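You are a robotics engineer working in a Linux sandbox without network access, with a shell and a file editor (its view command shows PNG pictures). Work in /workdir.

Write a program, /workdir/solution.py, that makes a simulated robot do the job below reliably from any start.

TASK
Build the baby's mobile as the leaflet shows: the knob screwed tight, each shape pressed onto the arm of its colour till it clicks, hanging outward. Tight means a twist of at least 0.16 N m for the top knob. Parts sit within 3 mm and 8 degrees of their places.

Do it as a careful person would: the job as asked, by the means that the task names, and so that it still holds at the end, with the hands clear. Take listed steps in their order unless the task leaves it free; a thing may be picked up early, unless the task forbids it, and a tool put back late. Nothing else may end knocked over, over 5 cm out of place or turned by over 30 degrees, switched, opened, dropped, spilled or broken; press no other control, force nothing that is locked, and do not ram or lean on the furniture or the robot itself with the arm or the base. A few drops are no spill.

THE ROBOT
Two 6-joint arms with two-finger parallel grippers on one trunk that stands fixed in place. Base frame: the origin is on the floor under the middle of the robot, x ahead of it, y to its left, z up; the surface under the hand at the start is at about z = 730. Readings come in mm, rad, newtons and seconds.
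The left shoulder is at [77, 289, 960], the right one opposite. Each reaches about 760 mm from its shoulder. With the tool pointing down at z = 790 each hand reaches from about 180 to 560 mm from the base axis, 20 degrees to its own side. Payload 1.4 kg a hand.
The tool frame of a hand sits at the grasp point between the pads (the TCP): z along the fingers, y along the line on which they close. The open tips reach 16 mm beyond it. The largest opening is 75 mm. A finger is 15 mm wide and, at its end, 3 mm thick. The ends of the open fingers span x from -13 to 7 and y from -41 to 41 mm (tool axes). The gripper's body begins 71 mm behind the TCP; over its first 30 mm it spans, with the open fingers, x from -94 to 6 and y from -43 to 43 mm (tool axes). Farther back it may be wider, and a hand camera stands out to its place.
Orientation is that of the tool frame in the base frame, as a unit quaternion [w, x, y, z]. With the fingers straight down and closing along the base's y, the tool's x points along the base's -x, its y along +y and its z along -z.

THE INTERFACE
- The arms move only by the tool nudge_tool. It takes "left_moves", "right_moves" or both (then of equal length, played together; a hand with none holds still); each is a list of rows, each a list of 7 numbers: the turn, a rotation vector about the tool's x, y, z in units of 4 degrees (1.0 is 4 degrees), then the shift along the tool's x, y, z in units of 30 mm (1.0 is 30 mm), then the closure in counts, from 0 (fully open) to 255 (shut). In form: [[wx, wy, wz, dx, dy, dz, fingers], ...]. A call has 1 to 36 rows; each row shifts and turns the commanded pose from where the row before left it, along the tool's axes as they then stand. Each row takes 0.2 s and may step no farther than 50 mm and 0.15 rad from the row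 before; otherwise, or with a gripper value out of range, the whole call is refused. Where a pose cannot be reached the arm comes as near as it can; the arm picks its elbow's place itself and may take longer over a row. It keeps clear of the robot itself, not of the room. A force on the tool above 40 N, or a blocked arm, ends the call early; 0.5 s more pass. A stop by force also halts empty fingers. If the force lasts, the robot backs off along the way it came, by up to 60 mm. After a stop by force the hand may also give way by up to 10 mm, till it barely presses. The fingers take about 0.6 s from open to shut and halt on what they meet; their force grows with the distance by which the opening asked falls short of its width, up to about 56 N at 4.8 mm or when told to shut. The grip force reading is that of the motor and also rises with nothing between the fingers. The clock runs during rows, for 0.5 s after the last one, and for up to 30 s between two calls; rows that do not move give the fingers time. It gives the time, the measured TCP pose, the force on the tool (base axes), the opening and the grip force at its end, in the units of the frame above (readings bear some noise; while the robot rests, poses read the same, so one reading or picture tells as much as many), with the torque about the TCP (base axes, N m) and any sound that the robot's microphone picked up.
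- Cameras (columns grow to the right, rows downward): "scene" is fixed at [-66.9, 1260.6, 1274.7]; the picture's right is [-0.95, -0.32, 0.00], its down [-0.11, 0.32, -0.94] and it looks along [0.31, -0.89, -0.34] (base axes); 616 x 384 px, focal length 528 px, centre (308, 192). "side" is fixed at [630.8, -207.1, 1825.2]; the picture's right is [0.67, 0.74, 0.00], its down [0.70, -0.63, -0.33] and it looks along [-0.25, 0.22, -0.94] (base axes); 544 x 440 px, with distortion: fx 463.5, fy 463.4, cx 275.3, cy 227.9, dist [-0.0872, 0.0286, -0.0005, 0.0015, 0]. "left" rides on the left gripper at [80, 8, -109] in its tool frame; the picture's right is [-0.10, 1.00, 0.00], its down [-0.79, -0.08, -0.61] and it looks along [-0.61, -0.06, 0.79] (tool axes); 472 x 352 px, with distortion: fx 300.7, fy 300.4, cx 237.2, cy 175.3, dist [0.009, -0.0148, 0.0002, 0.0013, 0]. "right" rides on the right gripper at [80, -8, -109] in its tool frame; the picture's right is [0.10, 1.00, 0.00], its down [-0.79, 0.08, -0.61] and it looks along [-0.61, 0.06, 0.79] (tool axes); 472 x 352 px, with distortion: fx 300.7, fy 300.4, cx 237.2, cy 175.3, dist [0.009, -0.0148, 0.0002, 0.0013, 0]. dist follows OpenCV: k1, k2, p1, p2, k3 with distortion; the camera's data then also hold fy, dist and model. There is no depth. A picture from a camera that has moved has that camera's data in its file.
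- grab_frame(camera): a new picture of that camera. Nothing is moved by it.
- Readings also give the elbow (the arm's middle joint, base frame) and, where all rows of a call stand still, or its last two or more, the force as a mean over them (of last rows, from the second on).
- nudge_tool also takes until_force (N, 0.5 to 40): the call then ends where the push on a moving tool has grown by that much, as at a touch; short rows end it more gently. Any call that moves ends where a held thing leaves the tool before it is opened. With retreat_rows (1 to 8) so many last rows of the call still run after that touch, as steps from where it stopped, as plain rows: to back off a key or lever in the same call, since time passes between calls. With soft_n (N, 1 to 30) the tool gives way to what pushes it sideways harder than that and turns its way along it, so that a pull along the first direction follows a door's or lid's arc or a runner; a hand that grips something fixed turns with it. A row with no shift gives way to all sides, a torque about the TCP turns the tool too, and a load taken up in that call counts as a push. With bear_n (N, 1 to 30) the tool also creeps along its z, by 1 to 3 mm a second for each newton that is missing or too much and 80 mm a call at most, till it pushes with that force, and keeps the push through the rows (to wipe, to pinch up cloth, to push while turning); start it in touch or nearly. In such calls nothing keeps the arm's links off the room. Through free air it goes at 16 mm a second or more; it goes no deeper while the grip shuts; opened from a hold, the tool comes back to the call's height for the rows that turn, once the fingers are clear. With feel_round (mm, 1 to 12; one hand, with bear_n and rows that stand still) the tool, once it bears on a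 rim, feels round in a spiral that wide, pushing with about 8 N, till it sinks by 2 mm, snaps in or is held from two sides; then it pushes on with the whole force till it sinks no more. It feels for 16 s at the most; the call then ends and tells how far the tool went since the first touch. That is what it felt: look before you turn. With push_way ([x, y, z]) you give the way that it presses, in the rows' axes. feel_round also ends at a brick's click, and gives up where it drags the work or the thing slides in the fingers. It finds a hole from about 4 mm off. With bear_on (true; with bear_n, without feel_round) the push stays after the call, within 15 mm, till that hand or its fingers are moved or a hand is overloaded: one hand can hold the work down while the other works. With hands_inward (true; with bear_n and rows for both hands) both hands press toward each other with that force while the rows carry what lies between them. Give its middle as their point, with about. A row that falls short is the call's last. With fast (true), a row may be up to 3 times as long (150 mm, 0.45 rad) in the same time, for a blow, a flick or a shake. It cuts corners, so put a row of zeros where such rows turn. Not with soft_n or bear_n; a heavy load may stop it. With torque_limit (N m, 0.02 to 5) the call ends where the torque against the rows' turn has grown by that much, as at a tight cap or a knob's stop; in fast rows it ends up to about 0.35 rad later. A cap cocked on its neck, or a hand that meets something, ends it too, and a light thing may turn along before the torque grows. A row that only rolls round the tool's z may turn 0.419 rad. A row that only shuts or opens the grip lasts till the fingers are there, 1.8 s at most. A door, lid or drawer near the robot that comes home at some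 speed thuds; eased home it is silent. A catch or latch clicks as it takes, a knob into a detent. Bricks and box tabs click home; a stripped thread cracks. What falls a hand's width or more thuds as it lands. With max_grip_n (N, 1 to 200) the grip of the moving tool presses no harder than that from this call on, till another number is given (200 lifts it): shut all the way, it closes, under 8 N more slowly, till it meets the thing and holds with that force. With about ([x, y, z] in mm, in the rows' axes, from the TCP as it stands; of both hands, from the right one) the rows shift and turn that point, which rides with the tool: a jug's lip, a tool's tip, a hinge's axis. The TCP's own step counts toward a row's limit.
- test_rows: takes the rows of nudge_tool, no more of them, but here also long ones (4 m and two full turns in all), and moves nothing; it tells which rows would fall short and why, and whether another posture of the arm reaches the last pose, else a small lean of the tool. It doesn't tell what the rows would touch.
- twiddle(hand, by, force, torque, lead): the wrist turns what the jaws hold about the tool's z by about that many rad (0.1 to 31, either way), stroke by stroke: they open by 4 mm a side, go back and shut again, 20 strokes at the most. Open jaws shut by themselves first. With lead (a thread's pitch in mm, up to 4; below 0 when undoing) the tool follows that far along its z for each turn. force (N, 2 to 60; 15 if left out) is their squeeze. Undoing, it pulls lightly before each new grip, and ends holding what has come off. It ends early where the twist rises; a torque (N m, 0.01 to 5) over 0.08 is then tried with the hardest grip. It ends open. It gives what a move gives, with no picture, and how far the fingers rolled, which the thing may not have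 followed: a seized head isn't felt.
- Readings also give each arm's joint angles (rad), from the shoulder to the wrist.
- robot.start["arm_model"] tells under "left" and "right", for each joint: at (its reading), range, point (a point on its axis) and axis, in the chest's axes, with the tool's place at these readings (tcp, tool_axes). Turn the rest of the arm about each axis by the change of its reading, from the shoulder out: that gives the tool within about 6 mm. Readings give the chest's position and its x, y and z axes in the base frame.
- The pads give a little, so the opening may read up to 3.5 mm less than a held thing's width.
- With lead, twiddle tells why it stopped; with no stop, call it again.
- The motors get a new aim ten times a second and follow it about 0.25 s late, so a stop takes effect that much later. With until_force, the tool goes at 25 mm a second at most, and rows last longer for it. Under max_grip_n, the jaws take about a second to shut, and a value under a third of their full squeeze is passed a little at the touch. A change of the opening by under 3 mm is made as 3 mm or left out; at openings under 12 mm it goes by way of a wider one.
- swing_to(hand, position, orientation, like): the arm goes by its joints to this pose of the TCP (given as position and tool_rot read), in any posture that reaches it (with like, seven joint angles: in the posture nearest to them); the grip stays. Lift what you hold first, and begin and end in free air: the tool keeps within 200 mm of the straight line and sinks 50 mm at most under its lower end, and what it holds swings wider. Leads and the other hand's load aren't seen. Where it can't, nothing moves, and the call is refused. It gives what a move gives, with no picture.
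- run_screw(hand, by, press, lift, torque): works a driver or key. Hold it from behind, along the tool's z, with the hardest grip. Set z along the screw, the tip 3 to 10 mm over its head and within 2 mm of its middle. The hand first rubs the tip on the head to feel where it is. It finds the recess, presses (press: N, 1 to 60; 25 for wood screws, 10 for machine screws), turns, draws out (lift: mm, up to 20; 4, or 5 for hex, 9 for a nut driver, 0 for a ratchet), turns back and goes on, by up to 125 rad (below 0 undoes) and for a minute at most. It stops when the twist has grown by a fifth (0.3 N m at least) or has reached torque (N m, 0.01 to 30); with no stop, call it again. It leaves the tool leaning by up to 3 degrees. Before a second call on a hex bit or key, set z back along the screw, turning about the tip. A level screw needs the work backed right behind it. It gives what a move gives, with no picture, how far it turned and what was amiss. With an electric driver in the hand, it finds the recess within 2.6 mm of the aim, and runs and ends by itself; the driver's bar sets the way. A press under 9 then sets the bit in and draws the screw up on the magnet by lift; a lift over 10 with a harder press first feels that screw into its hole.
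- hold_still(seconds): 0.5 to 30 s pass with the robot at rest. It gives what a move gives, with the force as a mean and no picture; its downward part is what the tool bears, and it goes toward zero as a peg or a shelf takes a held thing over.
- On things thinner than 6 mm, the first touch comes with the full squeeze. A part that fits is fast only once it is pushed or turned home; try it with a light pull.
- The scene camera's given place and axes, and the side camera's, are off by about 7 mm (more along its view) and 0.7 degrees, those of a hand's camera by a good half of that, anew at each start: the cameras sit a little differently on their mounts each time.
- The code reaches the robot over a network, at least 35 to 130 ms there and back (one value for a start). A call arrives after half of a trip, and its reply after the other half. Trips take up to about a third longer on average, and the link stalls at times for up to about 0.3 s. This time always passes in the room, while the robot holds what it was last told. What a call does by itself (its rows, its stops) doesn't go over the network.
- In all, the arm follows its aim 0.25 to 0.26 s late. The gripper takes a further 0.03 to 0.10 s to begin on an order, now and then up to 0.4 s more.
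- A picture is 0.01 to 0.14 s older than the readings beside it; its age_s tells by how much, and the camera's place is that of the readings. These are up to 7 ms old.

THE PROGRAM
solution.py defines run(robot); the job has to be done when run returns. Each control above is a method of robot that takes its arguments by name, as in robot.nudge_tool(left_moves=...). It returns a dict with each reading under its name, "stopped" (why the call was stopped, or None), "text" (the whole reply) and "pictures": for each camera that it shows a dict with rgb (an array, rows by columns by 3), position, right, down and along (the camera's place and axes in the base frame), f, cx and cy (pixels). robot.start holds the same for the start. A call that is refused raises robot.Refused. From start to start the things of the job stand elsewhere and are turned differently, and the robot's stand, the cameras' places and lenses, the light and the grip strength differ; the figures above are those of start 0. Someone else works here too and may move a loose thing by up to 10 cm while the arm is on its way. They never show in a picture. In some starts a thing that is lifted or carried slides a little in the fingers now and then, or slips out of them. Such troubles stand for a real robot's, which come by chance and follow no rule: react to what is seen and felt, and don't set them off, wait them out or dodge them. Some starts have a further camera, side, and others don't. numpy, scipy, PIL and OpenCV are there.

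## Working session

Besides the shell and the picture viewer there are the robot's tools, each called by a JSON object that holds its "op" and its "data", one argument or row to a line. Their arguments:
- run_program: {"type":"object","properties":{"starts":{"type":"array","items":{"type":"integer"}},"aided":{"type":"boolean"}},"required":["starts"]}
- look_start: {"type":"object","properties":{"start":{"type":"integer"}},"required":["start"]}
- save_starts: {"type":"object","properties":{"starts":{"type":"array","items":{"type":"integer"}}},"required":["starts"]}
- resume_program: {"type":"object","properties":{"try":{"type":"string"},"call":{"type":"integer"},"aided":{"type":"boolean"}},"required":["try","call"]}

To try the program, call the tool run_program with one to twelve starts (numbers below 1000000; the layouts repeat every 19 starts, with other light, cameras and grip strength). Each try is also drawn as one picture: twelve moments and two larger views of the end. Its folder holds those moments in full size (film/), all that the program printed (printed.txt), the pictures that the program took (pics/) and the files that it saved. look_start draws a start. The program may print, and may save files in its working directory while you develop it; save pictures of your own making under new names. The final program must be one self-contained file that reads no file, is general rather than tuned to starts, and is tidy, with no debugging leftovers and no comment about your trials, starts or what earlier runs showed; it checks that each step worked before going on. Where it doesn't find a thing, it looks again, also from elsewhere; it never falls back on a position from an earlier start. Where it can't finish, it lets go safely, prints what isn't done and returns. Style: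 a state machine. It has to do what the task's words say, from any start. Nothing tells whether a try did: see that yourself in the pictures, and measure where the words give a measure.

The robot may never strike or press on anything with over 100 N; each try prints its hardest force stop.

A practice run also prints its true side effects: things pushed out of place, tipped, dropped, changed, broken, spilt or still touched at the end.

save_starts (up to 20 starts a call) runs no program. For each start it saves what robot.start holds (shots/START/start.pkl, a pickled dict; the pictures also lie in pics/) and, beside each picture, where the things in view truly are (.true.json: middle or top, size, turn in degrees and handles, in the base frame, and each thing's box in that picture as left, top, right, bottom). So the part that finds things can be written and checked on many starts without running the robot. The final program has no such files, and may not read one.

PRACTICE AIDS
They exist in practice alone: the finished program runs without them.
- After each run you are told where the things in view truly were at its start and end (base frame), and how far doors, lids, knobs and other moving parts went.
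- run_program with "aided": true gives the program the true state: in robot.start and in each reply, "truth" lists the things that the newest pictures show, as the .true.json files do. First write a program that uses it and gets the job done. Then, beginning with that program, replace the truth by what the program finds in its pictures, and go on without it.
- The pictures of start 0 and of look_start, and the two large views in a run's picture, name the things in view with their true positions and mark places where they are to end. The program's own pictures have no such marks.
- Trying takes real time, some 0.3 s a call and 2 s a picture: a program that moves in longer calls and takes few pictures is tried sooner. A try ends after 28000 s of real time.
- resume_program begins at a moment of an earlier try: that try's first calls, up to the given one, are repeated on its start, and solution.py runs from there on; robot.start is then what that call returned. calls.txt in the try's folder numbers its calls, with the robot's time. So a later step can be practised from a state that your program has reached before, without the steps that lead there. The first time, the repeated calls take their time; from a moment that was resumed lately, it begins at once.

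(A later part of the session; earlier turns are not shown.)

```bash
cd /workdir; ls; wc -l src/*
```

```text
crops.py
dev
kin.py
lg
mk.py
mont.py
pics
plot.py
runs
shots
solution.py
src
start0
tr.py
v
    97 src/a_head.py
    77 src/b_kin.py
   234 src/c_mesh.py
   190 src/d_est.py
   525 src/e_vis.py
   532 src/f_plan.py
   243 src/g_move.py
    55 src/h_look.py
   553 src/i_job.py
  2506 total
```

```bash
cd /workdir; cat src/i_job.py
```

```text
# ---------------------------------------------------------------------------------------------------------------------
# The job

PATIENCE = 9  # how many setbacks are borne for one part
THREAD_PITCH = 1.25
KNOB_GRIP = 44  # N: the fingers slip on the knob before its thread comes to harm
HOVER = 3.5  # how far over its guide a part is aligned
SEARCH_SPOTS = [np.array([x, y, BOARD_Z]) for x in (250.0, 400.0, 550.0, 690.0) for y in range(-600, 601, 150)]


class State(Enum):
    SURVEY = auto()
    CHOOSE = auto()
    LOCATE = auto()
    PICK = auto()
    CARRY = auto()
    LAY = auto()
    SLIDE_ON = auto()
    START_THREAD = auto()
    CLICK_ON = auto()
    RELEASE = auto()
    TURN = auto()
    INSPECT = auto()
    RECOVER = auto()
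    FINISH = auto()


class Job:
    """The state machine. Each state is a method of the same name that gives the next one."""

    def __init__(self, robot):
        self.cell = Cell(robot)
        self.world, self.hands = self.cell.world, self.cell.hands
        self.state, self.part, self.plan, self.hand = State.SURVEY, None, None, self.hands["left"]
        self.sought, self.site, self.turn_left = None, None, 0.0
        self.tight = self.upright = self.inspected = False
        self.setbacks, self.shunned = Counter(), {name: [] for name in PARTS}

    def step(self):
        try:
            self.state = getattr(self, self.state.name.lower())()
        except (Setback, self.cell.robot.Refused) as trouble:
            print(f"{self.state.name.lower()} ({self.part}): {trouble}")
            self.setbacks[self.part] += 1
            self.state = State.RECOVER

    # -- Taking stock

    def survey(self):
        """Calibrates the cameras, and looks over the whole table."""
        world, hands = self.world, self.hands.values()
        for hand in hands:
            hand.travel(view_joints(world, hand.side, *OVERVIEW))
        for hand in hands:
            hand.open(22)
            sight = hand.sight()
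            sight.calibrate_mount()
            sight.calibrate_colours()
            hand.open()
        sights = [hand.sight() for hand in hands]
        for sight in sights:
            sight.calibrate_mount()
        if not find_board(world, sights):
            raise Setback("no board in sight")
        for sight in sights:
            sight.study()
            sight.note_clutter()
        for hand in hands:
            for view in VIEWS:
                hand.travel(view_joints(world, hand.side, *view))
                sights.append(hand.look())
                sights[-1].note_clutter()
            hand.travel(PARKED)
        find_leaflet(world, sights)
        return State.CHOOSE

    def choose(self):
        """Finds the next step from what the world holds."""
        world, quitting = self.world, max(self.setbacks.values(), default=0) > PATIENCE
        if self.holding():
            self.sought = "foot"
            return State.CARRY if quitting or self.part == "foot" or "foot" in world.sure else State.LOCATE
        if quitting:
            return State.FINISH
        if "board" not in world:
            return State.SURVEY
        for self.sought in PARTS:
            if not (world.built_in(self.sought) or self.sought in world.sure):
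                self.part = self.sought
                return State.LOCATE
        if self.site is None:
            self.site = choose_site(world)
        if self.foot_astray():
            return self.choose_for_site()
        for self.part in ("mast", "disc", *ARMS, "knob"):
            if not world.built_in(self.part):
                return self.take_up(self.planner().plan(self.goals(), world.pose("foot")[:3, 3]))
        shapes = [name for name in SHAPES if not world.built_in(name)]
        if not self.tight or not (shapes or self.upright):
            self.turn_left = 20
            return State.TURN
        if shapes:
            self.part = shapes[0]
            self.turn_left, name, plan = plan_shapes(world, shapes, self.shunned) or (0, shapes[0], None)
            self.part = "knob" if self.turn_left else name
            return State.TURN if self.turn_left else self.take_up(plan)
        return State.FINISH if self.inspected else State.INSPECT

    def foot_astray(self):
        return self.world.loose("foot") and norm(self.world.pose("foot")[:3, 3] - self.site) > 20

    def choose_for_site(self):
        """Clears the foot's site, then brings the foot there."""
        world = self.world
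        for self.part in PARTS[1:]:
            if crowding(world, self.part, self.site) > 0:
                later = goals_of(moved_foot(world, frame(self.site)), "mast") if self.part == "mast" else []
                rests = resting_places(world, self.part, self.site, MODELS[self.part].rests())
                plan = self.planner().detour(rests, later) or self.planner().detour(rests, [])
                if plan or off_things(world, [self.part], self.site) < FOOT_RADIUS + 8:
                    return self.take_up(plan)
        self.part = "foot"
        return self.take_up(self.planner().plan(self.goals(), self.site))

    def planner(self, held_by=None):
        return Planner(self.world, self.part, held_by, self.shunned[self.part])

    def goals(self):
        if self.part == "foot":
            return [Place(frame(self.site) @ spin(UP, yaw)) for yaw in range(0, 360, 30)]
        return goals_of(self.world, self.part)

    def take_up(self, plan):
        self.plan = plan
        if plan is None:
            raise Setback("no grasp in reach")
        self.hand = self.hands[plan.side]
        return State.PICK

    def holding(self):
        return bool(self.world.children(self.hand.side))

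    def view(self, spot, distances):
        """Looks down on a spot with the nearer hand, or else with the other. None if neither can."""
        empty = [hand for hand in self.hands.values() if not self.world.children(hand.side)]
        for hand in sorted(empty, key=lambda hand: norm(spot - SHOULDERS[hand.side])):
            hand.open()
            if norm((spot - hand.other.pose[:3, 3])[:2]) < 260:
                hand.other.travel(PARKED, polite=True)
            lean = np.append(RANDOM.normal(0, 0.2, 2), 1)
            joints = hand.vantage(spot + 12 * UP, distances, lean, 55, through=self.world.mobile() if self.sought == "foot" else [self.sought])
            if joints is not None:
                hand.travel(joints, polite=True)
                sight = hand.look()
                sight.review()
                return sight
        return None

    def locate(self):
        """Takes close looks at the part till it is sure how it lies. If it isn't there, searches the whole table."""
        world, name = self.world, self.sought
        distances = (270, 380) if name in ARMS or name in ("mast", "foot") else (200, 340)
        if world.children(name):
            return self.locate_mobile()
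        tried, spots = [], list(SEARCH_SPOTS)
        usual = world.hints[name][0] if world.hints[name] else world.pose("board")[:3, 3]
        while name not in world.sure:
            if name in world:
                sights = [self.view(world.middle(name), distances) for _ in range(3) if name in world and name not in world.sure]
                if name in world and any(name in sight.matches for sight in sights if sight):
                    world.sure.add(name)
                elif name in world:
                    world.forget(name)
                continue
            hints = [hint for hint in world.hints[name] if sum(norm(hint - spot) < 60 for spot in tried) < 2]
            if hints and len(tried) < 8 + 2 * (len(SEARCH_SPOTS) - len(spots)):
                spot = max(hints, key=lambda hint: sum(norm(hint - other) < 45 for other in hints)
                           + min(0, off_edge(world, hint)) / 40)
            elif spots:
                spot = spots.pop(np.argmin([norm(spot - usual) for spot in spots]))
            else:
                self.setbacks[name] += PATIENCE // 2
                raise Setback("not found")
            tried.append(spot)
            self.view(spot, distances)
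        return State.CHOOSE

    def locate_mobile(self):
        for _ in range(6):
            self.view(self.world.pose("foot")[:3, 3] + 90 * UP, (380, 480))
            if "foot" in self.world.sure:
                return State.CHOOSE
        raise Setback("the mobile doesn't show as it was built")

    # -- Picking, carrying and laying down

    def pick(self):
        world, name, plan, hand = self.world, self.part, self.plan, self.hand
        planned, point = world.pose(name), carried(inverse(plan.grasp), plan.point)
        hand.open(plan.width + 2 * FINGER_PLAY)
        hand.travel(hand.reach(planned @ plan.grasp @ shift(z=-BACK_OFF)))
        seen = name in hand.look().matches
        if name not in world or norm(world.middle(name) - carried(planned, MODELS[name].middle)) > 9:
            world.sure.discard(name)
            raise Setback("it has been moved")
        self.shunned[name].append(plan)
        hand.line(self.grasp_pose() @ shift(z=-20))
        if not (name in hand.look().matches or seen) or name not in world:
            raise Setback("it doesn't show where the hand expects it")
        hand.settle(self.grasp_pose() @ shift(z=-20), point, 1.2, 3)
        tool = self.grasp_pose()
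        hand.line(shift(z=1) @ tool, 8, free=False)
        for _ in range(3):
            log('near grasp', hand.miss(tool, point))
            if norm(hand.miss(tool, point)) > 1.2:
                hand.shove(hand.miss(tool, point), point)
        log('at grasp', hand.miss(tool, point), hand.force)
        if norm(hand.miss(tool, point)) > 4.5:
            raise Setback("the fingers don't get round it")
        hand.grip()
        world.attach(name, hand.side, spread(1.5, 1.5, 2, 2) if plan.firm else spread(2.5, 2.5, 7, 7))
        log('gripped', hand.opening, plan.width)
        self.check_grip()
        hand.line(shift(z=LIFT) @ hand.pose, 8, free=False)
        hand.learn(1.0)
        self.check_load()
        log('lifted', hand.opening, between(inverse(plan.grasp), world.value[name]) * (1, 1, 1, 57, 57, 57))
        self.shunned[name].pop()
        return State.CARRY

    def grasp_pose(self):
        """The planned grasp on the part as it is now known to lie, turned as planned where the part is round."""
        return self.world.pose(self.part) @ self.plan.grasp

    def grip_fits(self):
        return max(0.5, self.plan.width - (6.5 if self.plan.firm else 12)) < self.hand.opening < self.plan.width + 5

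    def check_grip(self):
        if not self.grip_fits():
            raise Setback(f"the fingers are {self.hand.opening:.0f} mm apart, not {self.plan.width:.0f}")

    def check_load(self):
        self.check_grip()
        if self.part in self.hand.look().missed and self.part in self.hand.look().missed:
            raise Setback("it doesn't show in the hand as it should")

    def carry(self):
        """Plans anew for the part as it sits in the fingers, and takes it over its goal."""
        world, hand, planner = self.world, self.hand, self.planner(self.plan)
        goal, quitting = self.plan.goal, self.setbacks[self.part] > PATIENCE
        aside = quitting or (self.part == "mast" and goal.seat and self.foot_astray())
        goals = [] if aside else self.goals() if goal.seat or self.part == "foot" else [goal]
        site = world.pose("foot")[:3, 3] if world.children("foot") else self.site
        plan = planner.plan(goals, site)
        if plan is None:
            raise Setback("there is no place for it")
        self.plan = plan
        hand.travel(hand.reach(self.over_goal(plan.goal.rise + 5)))
        self.check_load()
        if plan.goal.seat is None:
            return State.LAY
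        self.check_seat()
        return State.CLICK_ON if self.part in SHAPES else State.START_THREAD if self.part == "knob" else State.SLIDE_ON

    def goal_pose(self):
        seat = self.plan.goal.seat
        return self.world.pose(seat.parent) @ seat.pose if seat else self.plan.goal.pose

    def over_goal(self, height):
        """The tool's pose with which the part is this far over its goal."""
        goal = self.goal_pose()
        way = goal[:3, 2] if self.plan.goal.seat else UP
        return frame(height * way) @ goal @ inverse(self.world.value[self.part])

    def misfit(self):
        return between(self.goal_pose(), self.world.pose(self.part))

    def mouth(self):
        """The held part's origin in the tool frame."""
        return self.world.value[self.part][:3, 3]

    def let_go(self):
        self.hand.open(self.hand.opening + 3 + 2 * FINGER_PLAY)

    def lay(self):
        world, name, hand = self.world, self.part, self.hand
        shell = carried(self.goal_pose(), MODELS[name].cloud)
        if off_things(world, [other for other in world.things() if world.loose(other)], shell).min() < 3:
            self.plan = self.plan._replace(goal=Place(shift(z=-100) @ self.plan.goal.pose))
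            raise Setback("its place has been taken")
        hand.line(self.over_goal(6))
        hand.settle(self.over_goal(6), self.mouth(), 2, 2)
        if name == "foot":
            hand.droop = DROOP
        hand.line(self.over_goal(-0.7), 4, free=False)
        log('down', self.misfit(), hand.force)
        self.let_go()
        world.add(name, None, self.plan.goal.pose, spread(3, 3, 4, 4))
        if name == "foot":
            world.rest(name)
        hand.line(hand.pose @ shift(z=-BACK_OFF))
        hand.look().review()
        return State.CHOOSE

    # -- Putting parts on their seats

    def weakest(self):
        """The level direction in which the part's place over its seat is least sure, and the deviation in it."""
        turn = self.world.pose(self.part)[:2, :3]
        values, vectors = np.linalg.eigh(turn @ self.world.doubt(self.plan.goal.seat.parent, self.part)[:3, :3] @ turn.T)
        return np.append(vectors[:, 1], 0), np.sqrt(values[1])

    def watch(self, point, rise=0.7, distances=(230, 400), **options):
        """Brings the other hand to where it sees a point from the side."""
        other = self.hand.other
        other.open()
        way = unit((SHOULDERS[other.side] - point) * (1, 1, 0)) + rise * UP
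        joints = other.vantage(point, distances, way, 70, **options)
        log('vantage', joints)
        other.travel(PARKED if joints is None else joints, polite=True)

    def watch_seat(self):
        seat, ends = self.plan.goal.seat, (self.over_goal(0), self.over_goal(0) @ shift(z=-BACK_OFF))
        self.watch(carried(self.goal_pose(), seat.entry * UP), avoid=[self.weakest()[0]], through=(self.part, seat.parent),
                   others=[self.hand.reach(end) for end in ends])

    def check_seat(self):
        if self.plan.goal.seat.parent not in self.world or norm(between(self.plan.goal.pose, self.goal_pose())[:3]) > 35:
            self.world.sure.discard("foot")
            raise Setback("its seat has moved")
        if "foot" not in self.world.sure and self.part != "mast":
            raise Setback("its seat isn't where it was")

    def check_fit(self, jolt):
        """Looks at the part and its seat with both cameras, after a touch that may have shifted both by this much."""
        pivot = adjoint(inverse(self.world.value[self.part]) @ shift(z=8))[:, 4] * 3 * DEGREE
        self.world.loosen(self.part, jolt ** 2 * (spread(0.5, 0.5, 0.5, 0.5) + np.outer(pivot, pivot)))
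        if self.part != "mast":
            self.world.loosen("mast", jolt ** 2 * 4 * WOBBLE)
        if self.part in SHAPES:
            self.world.loosen(self.plan.goal.seat.parent, jolt ** 2 * spread(0, 0, 0.3, 0.3))
        self.check_load()
        self.hand.other.look()
        self.check_seat()
        log('fit', self.misfit() * (1, 1, 1, 57, 57, 57), '%.2f' % self.weakest()[1], self.hand.force, 'mast', twist(self.world.pose('mast'))[:2], self.world.pose('mast')[:2, 2] * 57)

    def align(self, height, aside):
        """Holds the part over its seat, and corrects its place by both cameras."""
        hand = self.hand
        hand.line(frame(aside) @ self.over_goal(height), 6)
        for attempt in range(5):
            hand.settle(frame(aside) @ self.over_goal(height), self.mouth(), 0.6, 4)
            if attempt and self.weakest()[1] > 0.5:
                self.watch_seat()
            self.check_fit(0.2)
            miss = norm(hand.miss(frame(aside) @ self.over_goal(height), self.mouth())[:2])
            if max(miss - 0.2, self.weakest()[1]) < 0.5 + 0.1 * attempt and norm(self.misfit()[3:]) < 1.5 * DEGREE:
                return

    def guide_on(self, depth, pecks):
        """Lowers the part by some depth onto the guide of its seat. While it lands on top of it, tries again."""
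        hand, goal = self.hand, self.plan.goal
        self.watch_seat()
        hand.other.look()
        self.check_seat()
        hand.settle(self.over_goal(goal.rise - 5), self.mouth(), 1.2, 3)
        self.check_fit(0.2)
        for peck in range(pecks):
            self.align(goal.seat.entry + HOVER, RANDOM.normal(0, min(0.08 * peck, 0.6), 3) * (1, 1, 0))
            drop = self.misfit()[2] - goal.seat.entry + depth + 1.5
            hand.shove(-drop * UP, self.mouth())
            log('peck', peck, self.misfit() * (1, 1, 1, 57, 57, 57), hand.force)
            self.check_fit(1)
            if self.misfit()[2] < goal.seat.entry - 0.55 * depth and norm(self.misfit()[:2]) < 3:
                return
            hand.shove(drop * UP, self.mouth())
        self.give_up_grasp("it doesn't go onto its seat")

    def give_up_grasp(self, why):
        self.shunned[self.part].append(self.plan)
        self.plan = self.plan._replace(firm=False)
        raise Setback(why)

    def slide_on(self):
        """The mast is pushed down to the bottom of its socket; the disc and the arms slide home once they are guided."""
        hand, entry = self.hand, self.plan.goal.seat.entry
        self.guide_on(6, 6)
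        lowest = 0 if self.part == "mast" else max(0, entry - 14)
        hand.line(self.over_goal(lowest), 4, free=False)
        for newtons in (3, 5, 5, 8, 8, 8):
            log('slid', self.misfit() * (1, 1, 1, 57, 57, 57), hand.force)
            if self.misfit()[2] < lowest + 2:
                return State.RELEASE
            hand.push(self.over_goal(max(lowest, self.misfit()[2] - 4)), -newtons * UP, self.mouth())
            self.check_fit(0.5)
        if self.part == "mast":
            self.give_up_grasp("it sticks in its socket")
        return State.RELEASE

    def start_thread(self):
        """Lowers the knob onto its stud, and gives it a first stroke."""
        hand = self.hand
        self.guide_on(4.5, 14)
        hand.sweep(stroke_from(self.world, hand.side, self.goal_pose(), self.over_goal(0))[:17], -3 * UP)
        return State.RELEASE

    def click_on(self):
        """Lowers a shape's cap over its pin, and presses ever harder till it clicks.

        The push leans toward the foot, which then cannot tip. The hand follows the pin as the mast yields in its socket.
        """
        hand = self.hand
        self.upright = self.inspected = self.cell.clicked = False
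        self.guide_on(6.5, 8)
        way, start = self.goal_pose()[:3, :3] @ (-0.4, 0, -1), self.over_goal(0)
        for newtons in (4, 7, 10, 13, 16, 19, 22, 25):
            if self.cell.clicked or self.misfit()[2] > 7 or norm(self.misfit()[:2]) > 3.5 or self.mast_lean() > 7:
                break
            hand.push(self.over_goal(min(3, self.misfit()[2])), newtons * way, self.mouth(), 2)
            log('press', newtons, self.cell.clicked, full('foot'), full('mast'))
            self.check_fit(1)
        for part in (0.4, 0):
            hand.push(start if part == 0 else self.over_goal(0), part * newtons * way, self.mouth())
            self.check_fit(1.5)
        if not self.cell.clicked:
            self.give_up_grasp("it doesn't click")
        return State.RELEASE

    def mast_lean(self):
        return np.arccos(self.world.pose("mast")[2, 2]) / DEGREE

    def release(self):
        """Lets go of a part on its seat, and checks that it sits there."""
        world, name, hand, seat = self.world, self.part, self.hand, self.plan.goal.seat
        height = self.misfit()[2]
        hand.push(hand.pose if name == "knob" else self.over_goal(max(0, height)), 0 * UP, self.mouth())
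        self.let_go()
        world.add(name, seat.parent, seat.pose, spread(0.2, 1 + max(0, height) / 2, 0.7, 2))
        world.loosen("mast", 4 * WOBBLE)
        hand.line(hand.pose @ shift(z=-BACK_OFF))
        sights = hand.look(), hand.other.look()
        log('seated', self.misfit() * (1, 1, 1, 57, 57, 57), world.pose('mast')[:2, 2] * 57)
        if not any(name in sight.matches for sight in sights):
            self.sought = name
            self.view(world.middle(name), (200, 340))
        if not world.best_view[name]:
            world.forget(name)
            raise Setback("it doesn't show on its seat")
        return State.CHOOSE

    def turn(self):
        """Turns the knob clockwise till the mobile has turned along as far as is wanted.

        The foot slips on the felt only at a twist well above the one that makes the knob tight, the more so as the hand
        bears down on it. Each stroke also sets the mast upright.
        """
        world = self.world
        side, grasp = plan_stroke(world)
        hand = self.hand = self.hands[side]
        start = world.pose("knob") @ grasp
        hand.open(52)
        hand.travel(hand.reach(start @ shift(z=-BACK_OFF / 2)))
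        hand.look()
        stroke = stroke_from(world, side, world.pose("knob"), start)
        self.watch(world.middle("knob") - 20 * UP, 0.6, (320, 430), through=PARTS, others=[hand.reach(tool) for tool in stroke[::6]])
        hand.other.look()
        for _ in range(30):
            start[:3, 3] = carried(world.pose("knob"), 12 * UP) - 8 * start[:3, 2]
            hand.line(start, 8)
            hand.settle(start, (0, 0, 8), 1.3, 3)
            axis = world.pose("foot")
            upright = frame(np.append(axis[:2, 3] - world.pose("knob")[:2, 3], 0)) @ start
            stroke = stroke_from(world, side, axis, upright)
            if len(stroke) < 6:
                raise Setback("the hand can't turn the knob from here")
            stroke = stroke[:round(self.turn_left / STROKE_STEP) + 2 if self.tight else None]
            hand.grip(KNOB_GRIP)
            log('knob grip', hand.opening, self.cell.reply[side + '_finger_force'])
            if not 22 < hand.opening < 33:
                raise Setback("the knob isn't between the fingers")
            hand.sweep(stroke, -3 * UP)
            log('stroke', len(stroke), hand.force, self.cell.reply[side + '_wrist_torque'])
            hand.push(stroke[-1], 0 * UP, (0, 0, 8))
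            hand.open(52)
            self.follow_stroke(STROKE_STEP * (len(stroke) - 1))
            if self.turn_left < 8:
                hand.line(hand.pose @ shift(z=-BACK_OFF / 2))
                hand.look()
                self.upright = True
                return State.CHOOSE
            hand.sweep([*stroke[::-3], stroke[0]], fast=True)
        raise Setback("the knob doesn't get tight")

    def follow_stroke(self, degrees):
        """Sees how far the knob has come down in a stroke, and how far the mobile has turned along."""
        world = self.world
        world.value["knob"] = shift(z=max(STACK_TOP, world.value["knob"][2, 3] - THREAD_PITCH * degrees / 360))
        world.loosen("knob", spread(0, 0.4, 0.2, 0))
        world.loosen("mast", WOBBLE)
        before, sights = yaw_of(world.pose("mast")), [hand.sight() for hand in (self.hand.other, self.hand)]
        if not any(sight.find_yaw() for sight in sights):
            raise Setback("the mobile's arms don't show")
        for sight in sights:
            sight.study()
        turn = (before - yaw_of(world.pose("mast")) + 30) % 360 - 30
        log('turned %.0f of %.0f' % (turn, degrees), 'knob', world.value['knob'][:3, 3], 'foot', world.pose('foot')[:3, 3], world.pose('mast')[:2, 2] * 57, full('knob'), full('foot'))
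        if turn > 12 and world.value["knob"][2, 3] < STACK_TOP + 1.5:
            self.tight = True
        if self.tight:
            self.turn_left -= turn

    # -- Ending

    def inspect(self):
        """Looks at the mobile from both sides: every shape has to hang on its pin."""
        world, seen = self.world, set()
        for name in SHAPES:
            if name not in seen:
                self.part = self.sought = name
                sights = [self.view(world.middle(name) + 30 * UP, (230, 380)) for _ in range(2)]
                seen.update(*(sight.matches for sight in sights if sight))
            if name not in seen:
                world.forget(name)
                raise Setback("it doesn't hang on its pin any more")
        self.inspected = True
        return State.CHOOSE

    def recover(self):
        """Frees the hand, and gives up the belief in a load that isn't there."""
        world, hand = self.world, self.hand
        if self.setbacks[self.part] > PATIENCE + 5:
            return State.FINISH
        for each in self.hands.values():
            if each.astray:
                each.resync()
        hand.play([], rest=2)
        if self.holding() and not (self.grip_fits() and self.part not in hand.look().missed):
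            world.forget(self.part)
        if not self.holding() and hand.closure == 255:
            self.let_go()
        hand.withdraw()
        if "board" in world:
            hand.look()
        world.sure.discard(self.part)
        return State.CHOOSE

    def finish(self):
        for hand in self.hands.values():
            hand.open()
            hand.travel(PARKED, polite=True)
        undone = [name for name in PARTS[1:] if not self.world.built_in(name)] + ["tightening the knob"] * (not self.tight)
        print("Not done: " + ", ".join(undone) if undone else "The mobile is built.")
        return None
```

```bash
cd /workdir; cat src/a_head.py src/g_move.py
```

```text
"""Builds the table mobile: foot, mast, hub disc, three arms, top knob, six shapes.

The hands' cameras match mesh models of the parts to their pictures. One Kalman filter keeps the parts' poses together
with the errors of both arms, so that every picture also calibrates the arm that took it. A planner chooses grasps and
paths that are free of collisions, and a state machine takes each part from where it lies to its seat and checks it.
Lengths are in mm and angles in rad, unless a name says degrees. A pose is a 4 x 4 matrix.
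"""
import copy
from collections import Counter, namedtuple
from enum import Enum, auto
from functools import lru_cache

import cv2
import numpy as np
from scipy.spatial import ConvexHull, cKDTree
from scipy.spatial.transform import Rotation

# ---------------------------------------------------------------------------------------------------------------------
# Poses

AHEAD, LEFT, UP = np.eye(3)
DEGREE = np.pi / 180
norm = np.linalg.norm


def unit(vector):
    return np.asarray(vector, float) / norm(vector)


def frame(position=(0, 0, 0), turn=(0, 0, 0)):
    """The pose with this position and this turn, given as a rotation vector or as a matrix."""
    pose, turn = np.eye(4), np.array(turn, float)
    pose[:3, :3] = turn if turn.ndim == 2 else cv2.Rodrigues(turn)[0]
    pose[:3, 3] = position
    return pose


def shift(x=0.0, y=0.0, z=0.0):
    return frame((x, y, z))


def spin(axis, degrees):
    return frame(turn=axis * degrees * DEGREE)


def inverse(pose):
    return frame(-pose[:3, 3] @ pose[:3, :3], pose[:3, :3].T)


def carried(pose, points):
    return points @ pose[:3, :3].T + pose[:3, 3]


def twist(pose):
    """Position and rotation vector of a pose, as six numbers."""
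    return np.concatenate([pose[:3, 3], Rotation.from_matrix(pose[:3, :3]).as_rotvec()])


def untwist(six):
    return frame(six[:3], six[3:])


def between(start, end):
    return twist(inverse(start) @ end)


def adjoint(pose):
    """Takes a small twist given in the pose's own frame to the frame in which the pose is given."""
    (x, y, z), turn, out = pose[:3, 3], pose[:3, :3], np.zeros((6, 6))
    out[:3, :3] = out[3:, 3:] = turn
    out[:3, 3:] = np.array([[0, -z, y], [z, 0, -x], [-y, x, 0]]) @ turn
    return out


def swing(start, end):
    """The smallest turn that takes one direction to another."""
    start, end = unit(start), unit(end)
    axis = np.cross(start, end)
    if norm(axis) < 1e-6:
        axis = np.cross(start, np.roll(start, 1) + (0.3, 0.5, 0.7))
    return frame(turn=unit(axis) * np.arccos(np.clip(start @ end, -1, 1)))


def turned(pose, turn, centre=None):
    """The pose after a turn given in the outer frame, about its own origin or about another centre."""
    centre = pose[:3, 3] if centre is None else np.asarray(centre, float)
    return frame(centre) @ turn @ frame(-centre) @ pose


def spread(across, along, tilt_degrees, yaw_degrees, axis=UP):
    """Covariance of a twist, from its deviations across and along an axis, and in tilt of it and yaw about it."""
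    on, cov = np.outer(axis, axis), np.zeros((6, 6))
    cov[:3, :3] = across ** 2 * (np.eye(3) - on) + along ** 2 * on
    cov[3:, 3:] = (tilt_degrees ** 2 * (np.eye(3) - on) + yaw_degrees ** 2 * on) * DEGREE ** 2
    return cov


# ---------------------------------------------------------------------------------------------------------------------
# Moving

# How far each joint trails its command while it moves, and how far it stands off it on average.
LAG = np.array([1.0, 4.0, 2.0, 9.0, 10.0, 12.0]) / 1000
DROOP = np.array([0.0, 0.0, -4.0, 0.0, 0.0, 0.0]) / 1000
MOST_DROOP = np.array([8, 22, 22, 40, 40, 30]) / 1000
STIFFNESS = np.array([300.0, 300.0, 300.0, 24.0, 24.0, 10.0])  # N m for each rad
SHAKE = np.array([2, 8, -8, -25, 25, 25]) / 1000
ROW_GRAIN = np.array([0.1] * 3 + [0.01 * DEGREE] * 3)  # the robot rounds each row to this
VIEW_RISE = -17  # degrees by which a camera looks past its target, so that the fingers don't hide it
PARKED = np.array([-0.35, -0.1, 1.65, 1.5, np.pi / 2, 0])


class Setback(Exception):
    """A step has gone wrong, and the state machine has to take stock."""


class Cell:
    """The robot's two hands and what they know of the world."""

    def __init__(self, robot):
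        self.robot, self.world, self.clicked = robot, World(), False
        self.take(robot.start)
        self.hands = {side: Hand(self, side) for side in SIDES}

    def listen(self, reply):
        self.clicked |= any(word in str(reply.get("heard")) for word in ("snap", "click"))
        return reply

    def take(self, reply):
        self.reply = self.listen(reply)
        for side in SIDES:
            self.world.read(side, arm_joints(side, self.read_pose(side)), max(0.0, reply[side + "_opening"]))

    def read_pose(self, side):
        w, x, y, z = self.reply[side + "_tool_rot"]
        return frame(self.reply[side + "_position"], Rotation.from_quat([x, y, z, w]).as_matrix())


class Hand:
    def __init__(self, cell, side):
        self.cell, self.world, self.side = cell, cell.world, side
        self.command, self.closure, self.heading, self.droop = cell.read_pose(side), 0, np.zeros(6), DROOP
        self.astray = False

    @property
    def other(self):
        return self.cell.hands[OTHER[self.side]]

    @property
    def pose(self):
        return self.world.pose(self.side)

    @property
    def joints(self):
        return self.world.joints[self.side]

    @property
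    def opening(self):
        return self.world.opening[self.side]

    @property
    def force(self):
        reply = self.cell.reply
        return np.array(reply.get(self.side + "_mean force", reply[self.side + "_force"]), float)

    def command_for(self, joints):
        return tool_pose(self.side, np.clip(joints, LOWEST - 0.02, HIGHEST + 0.02))

    def play(self, poses, pace=45.0, rest=1, **options):
        """Sends the command straight from pose to pose, by some mm a row at most, and lets it rest for some rows."""
        command, rows = self.command, []
        for pose in poses or [command]:
            change, start = between(command, pose), command
            count = int(max(norm(change[:3]), 320 * norm(change[3:])) / pace) + 1
            for k in range(1, count + 1):
                step = (between(command, start @ untwist(change * k / count)) / ROW_GRAIN).round() * ROW_GRAIN
                rows.append([*(step[3:] / (4 * DEGREE)).tolist(), *(step[:3] / 30).tolist(), self.closure])
                command = command @ untwist(step)
        rows += [[0] * 6 + [self.closure]] * rest
        for first in range(0, len(rows), 36):
            reply = self.cell.robot.nudge_tool(**{self.side + "_moves": rows[first:first + 36]}, **options)
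            self.cell.take(reply)
            trouble = reply["stopped"] or next((reply[key] for key in reply if "out of reach" in key), None)
            if trouble:
                self.command, self.astray = self.cell.read_pose(self.side), True
                raise Setback(f"the {self.side} hand was stopped: {trouble}")
        self.command = command

    def resync(self):
        """After a call that has moved the command by an unknown amount, sets it anew to where the hand is."""
        self.droop, self.astray = DROOP, False
        self.command = tool_pose(self.side, np.clip(self.joints + DROOP, LOWEST + 0.02, HIGHEST - 0.02))
        x, y, z, w = Rotation.from_matrix(self.command[:3, :3]).as_quat().tolist()
        self.cell.take(self.cell.robot.swing_to(hand=self.side, position=self.command[:3, 3].tolist(), orientation=[w, x, y, z],
                                                like=self.cell.reply[self.side + "_joint angles"]))

    def aim(self, joints, coming_from):
        """The command with which the joints come to rest at these readings."""
        self.heading = np.where(np.abs(joints - coming_from) > LAG / 2, np.sign(joints - coming_from), self.heading)
        return joints + self.droop + 0.8 * LAG * self.heading

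    def learn(self, gain=0.5):
        """After a move through free air, notes how far the joints stand off their command."""
        offset = arm_joints(self.side, self.command) - self.joints - 0.8 * LAG * self.heading
        self.droop = np.clip(self.droop + gain * (offset - self.droop), -MOST_DROOP, MOST_DROOP)

    def reach(self, pose):
        joints = self.world.joints_for(self.side, pose)
        if leeway(joints) < -0.03:
            raise Setback(f"out of the {self.side} hand's reach")
        return joints

    def make_room(self, joints, gap=90):
        """Parks the other hand, if it is empty and this one would come near it at these readings."""
        if not self.world.children(self.other.side) and arms_gap(self.world, self.world.joints | {self.side: joints}) < gap:
            self.other.travel(PARKED, polite=True)

    def travel(self, joints, margin=14.0, polite=False):
        """Goes to these joint readings by a route that keeps clear of everything; if polite, the other hand stays."""
        if not polite:
            self.make_room(joints)
        path = Obstacles(self.world, self.side).route(self.joints, joints, self.opening, margin)
        if path is None and not polite and not self.world.children(self.other.side):
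            self.other.travel(PARKED, polite=True)
            path = Obstacles(self.world, self.side).route(self.joints, joints, self.opening, margin / 2)
        if path is None:
            raise Setback(f"no way for the {self.side} hand")
        path = [arm_joints(self.side, self.command)] + path[1:-1] + [self.aim(joints, path[-2])]
        pace = 60 if self.world.children(self.side) else 85
        poses = []
        for start, end in zip(path, path[1:]):
            parts = np.linspace(0, 1, int(max(2, LEVERS @ np.abs(end - start) / pace)) + 1)[1:]
            eased = 0.5 * parts + 0.25 * (1 - np.cos(np.pi * parts))
            poses += [self.command_for(start + (end - start) * part) for part in eased]
        self.play(poses, rest=2)
        self.learn()

    def line(self, pose, pace=12.0, free=True):
        """Goes straight to a true pose; free tells that nothing will be touched there."""
        self.play([self.command_for(self.aim(self.reach(pose), self.joints))], pace)
        if free:
            self.learn()

    def give(self, joints, force, point=(0, 0, 0)):
        """How far the joints give way when the tool pushes with a force at a point of its frame."""
        points, axes, tool = self.world.chain(self.side, joints)
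        return np.cross(axes, carried(tool, np.asarray(point, float)) - points) @ force / 1000 / STIFFNESS

    def push(self, pose, force, point, pace=3.0):
        """Gives the command with which the tool, held up at this true pose, pushes with a force at one of its points."""
        joints = self.reach(pose)
        self.heading = np.zeros(6)
        self.play([self.command_for(joints + self.droop + self.give(joints, force, point))], pace, rest=2)

    def sweep(self, poses, force=np.zeros(3), fast=False):
        """Goes through some true poses without a stop, pushing with a force."""
        path = [self.joints] + [self.reach(pose) for pose in poses]
        commands = [self.command_for(self.aim(end, start) + self.give(end, force)) for start, end in zip(path, path[1:])]
        self.play(commands, 135 if fast else 45, rest=2, fast=fast)

    def miss(self, pose, point):
        """How far a point of the tool frame is from where a true pose has it."""
        return carried(pose, np.asarray(point, float)) - carried(self.pose, np.asarray(point, float))

    def settle(self, pose, point, within, tries):
        """Shakes the joints free of their friction and corrects the command, till a point of the tool is in place."""
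        self.heading = np.zeros(6)
        for attempt in range(tries):
            joints = self.reach(pose) + self.droop
            self.play([self.command_for(joints + SHAKE * (-1) ** k * (1 - k / 8)) for k in range(9)], rest=0)
            if self.force[2] > 12:
                raise Setback(f"the {self.side} hand rests on something")
            self.learn(0.4 if attempt else 0.7)
            log('   settle', self.miss(pose, point))
            if norm(self.miss(pose, point) * (1, 1, 0.4)) < within:
                break

    def shove(self, way, point):
        """Shifts a point of the tool frame by the first three joints alone, as the wrist's friction would lead it astray."""
        points, axes, tool = self.world.chain(self.side, self.joints)
        change = np.linalg.solve(np.cross(axes[:3], carried(tool, point) - points[:3]).T, way)
        self.play([self.command_for(arm_joints(self.side, self.command) + np.append(change, np.zeros(3)))])

    def withdraw(self):
        """If the hand is close to something, takes a load straight up, or empty fingers straight back, as far as it can."""
        if Obstacles(self.world, self.side).gaps(self.joints, self.opening).min() < 14:
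            up, back = UP, -self.pose[:3, 2]
            ways = [length * way for way in ((up,) if self.world.children(self.side) else (back, up)) for length in (45, 30, 15)]
            poses = [frame(way) @ self.pose for way in ways]
            self.line(next((pose for pose in poses if leeway(self.world.joints_for(self.side, pose)) > 0), self.pose), 6)

    def open(self, opening=FULL_OPENING):
        closure = int(np.clip(round(255 * (1 - opening / FULL_OPENING)), 0, 255))
        if closure != self.closure:
            self.closure = closure
            self.play([])

    def grip(self, newtons=200):
        self.closure = 255
        self.play([], rest=4, max_grip_n=newtons)

    def sight(self):
        reply = self.cell.listen(self.cell.robot.grab_frame(camera=self.side))
        return Sight(self.world, self.side, reply["pictures"][self.side])

    def look(self):
        sight = self.sight()
        sight.study()
        return sight

    def vantage(self, targets, distances, direction=UP, within=60, avoid=(), through=(), others=()):
        """Joint readings from which the camera has a clear view of some points, or None.

        The view comes from near one direction and across those to avoid. The things named in through may be in its way.
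        The arm stays well away from the other one, as it stands and at the readings in others.
        """
        world, targets = self.world, np.atleast_2d(targets)
        ways = RANDOM.normal(size=(40000, 3))
        ways /= norm(ways, axis=1, keepdims=True)
        ways = ways[ways @ unit(direction) > np.cos(within * DEGREE)][:6000]
        rolls = np.cross(ways, RANDOM.normal(size=ways.shape))
        rolls /= norm(rolls, axis=1, keepdims=True)
        lengths = RANDOM.uniform(*distances, len(ways))
        eyes = np.tile(np.eye(4), (len(ways), 1, 1))
        eyes[:, :3] = np.stack([rolls, np.cross(rolls, ways), -ways, targets.mean(0) + ways * lengths[:, None]], 2)
        tools = eyes @ spin(AHEAD, VIEW_RISE) @ inverse(world.value[self.side, "camera"])
        joints = world.rough_joints(self.side, tools)
        cost = (posture_cost(joints) + np.abs(np.nan_to_num(joints) - self.joints) @ LEVERS / 1500
                + 1.5 * lengths / distances[0] + np.arccos(ways @ unit(direction)) / (within * DEGREE))
        for way in avoid:
            cost += 4 * np.maximum(0, np.abs(ways @ unit(way)) - 0.35)
        obstacles, screens = Obstacles(world, self.side), Obstacles(world, self.side, dict.fromkeys(through))
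        order = np.argsort(cost)[:np.isfinite(cost).sum()]
        order = order[obstacles.roomy(tools[order])]
        for k in order[:400]:
            lines = np.linspace(targets, eyes[k, :3, 3], 40)[3:-4].reshape(-1, 3)
            if screens.tree.query(lines, distance_upper_bound=8)[0].min() > 7 and screens.off_fixed(lines).min() > 5:
                gap = min(arms_gap(world, {self.side: joints[k], self.other.side: each}) for each in (self.other.joints, *others))
                if gap > 50 and obstacles.spare(joints[k], self.opening, np.array([20, 20, 22, 20])) > 0:
                    return world.joints_for(self.side, tools[k])
        return None
```

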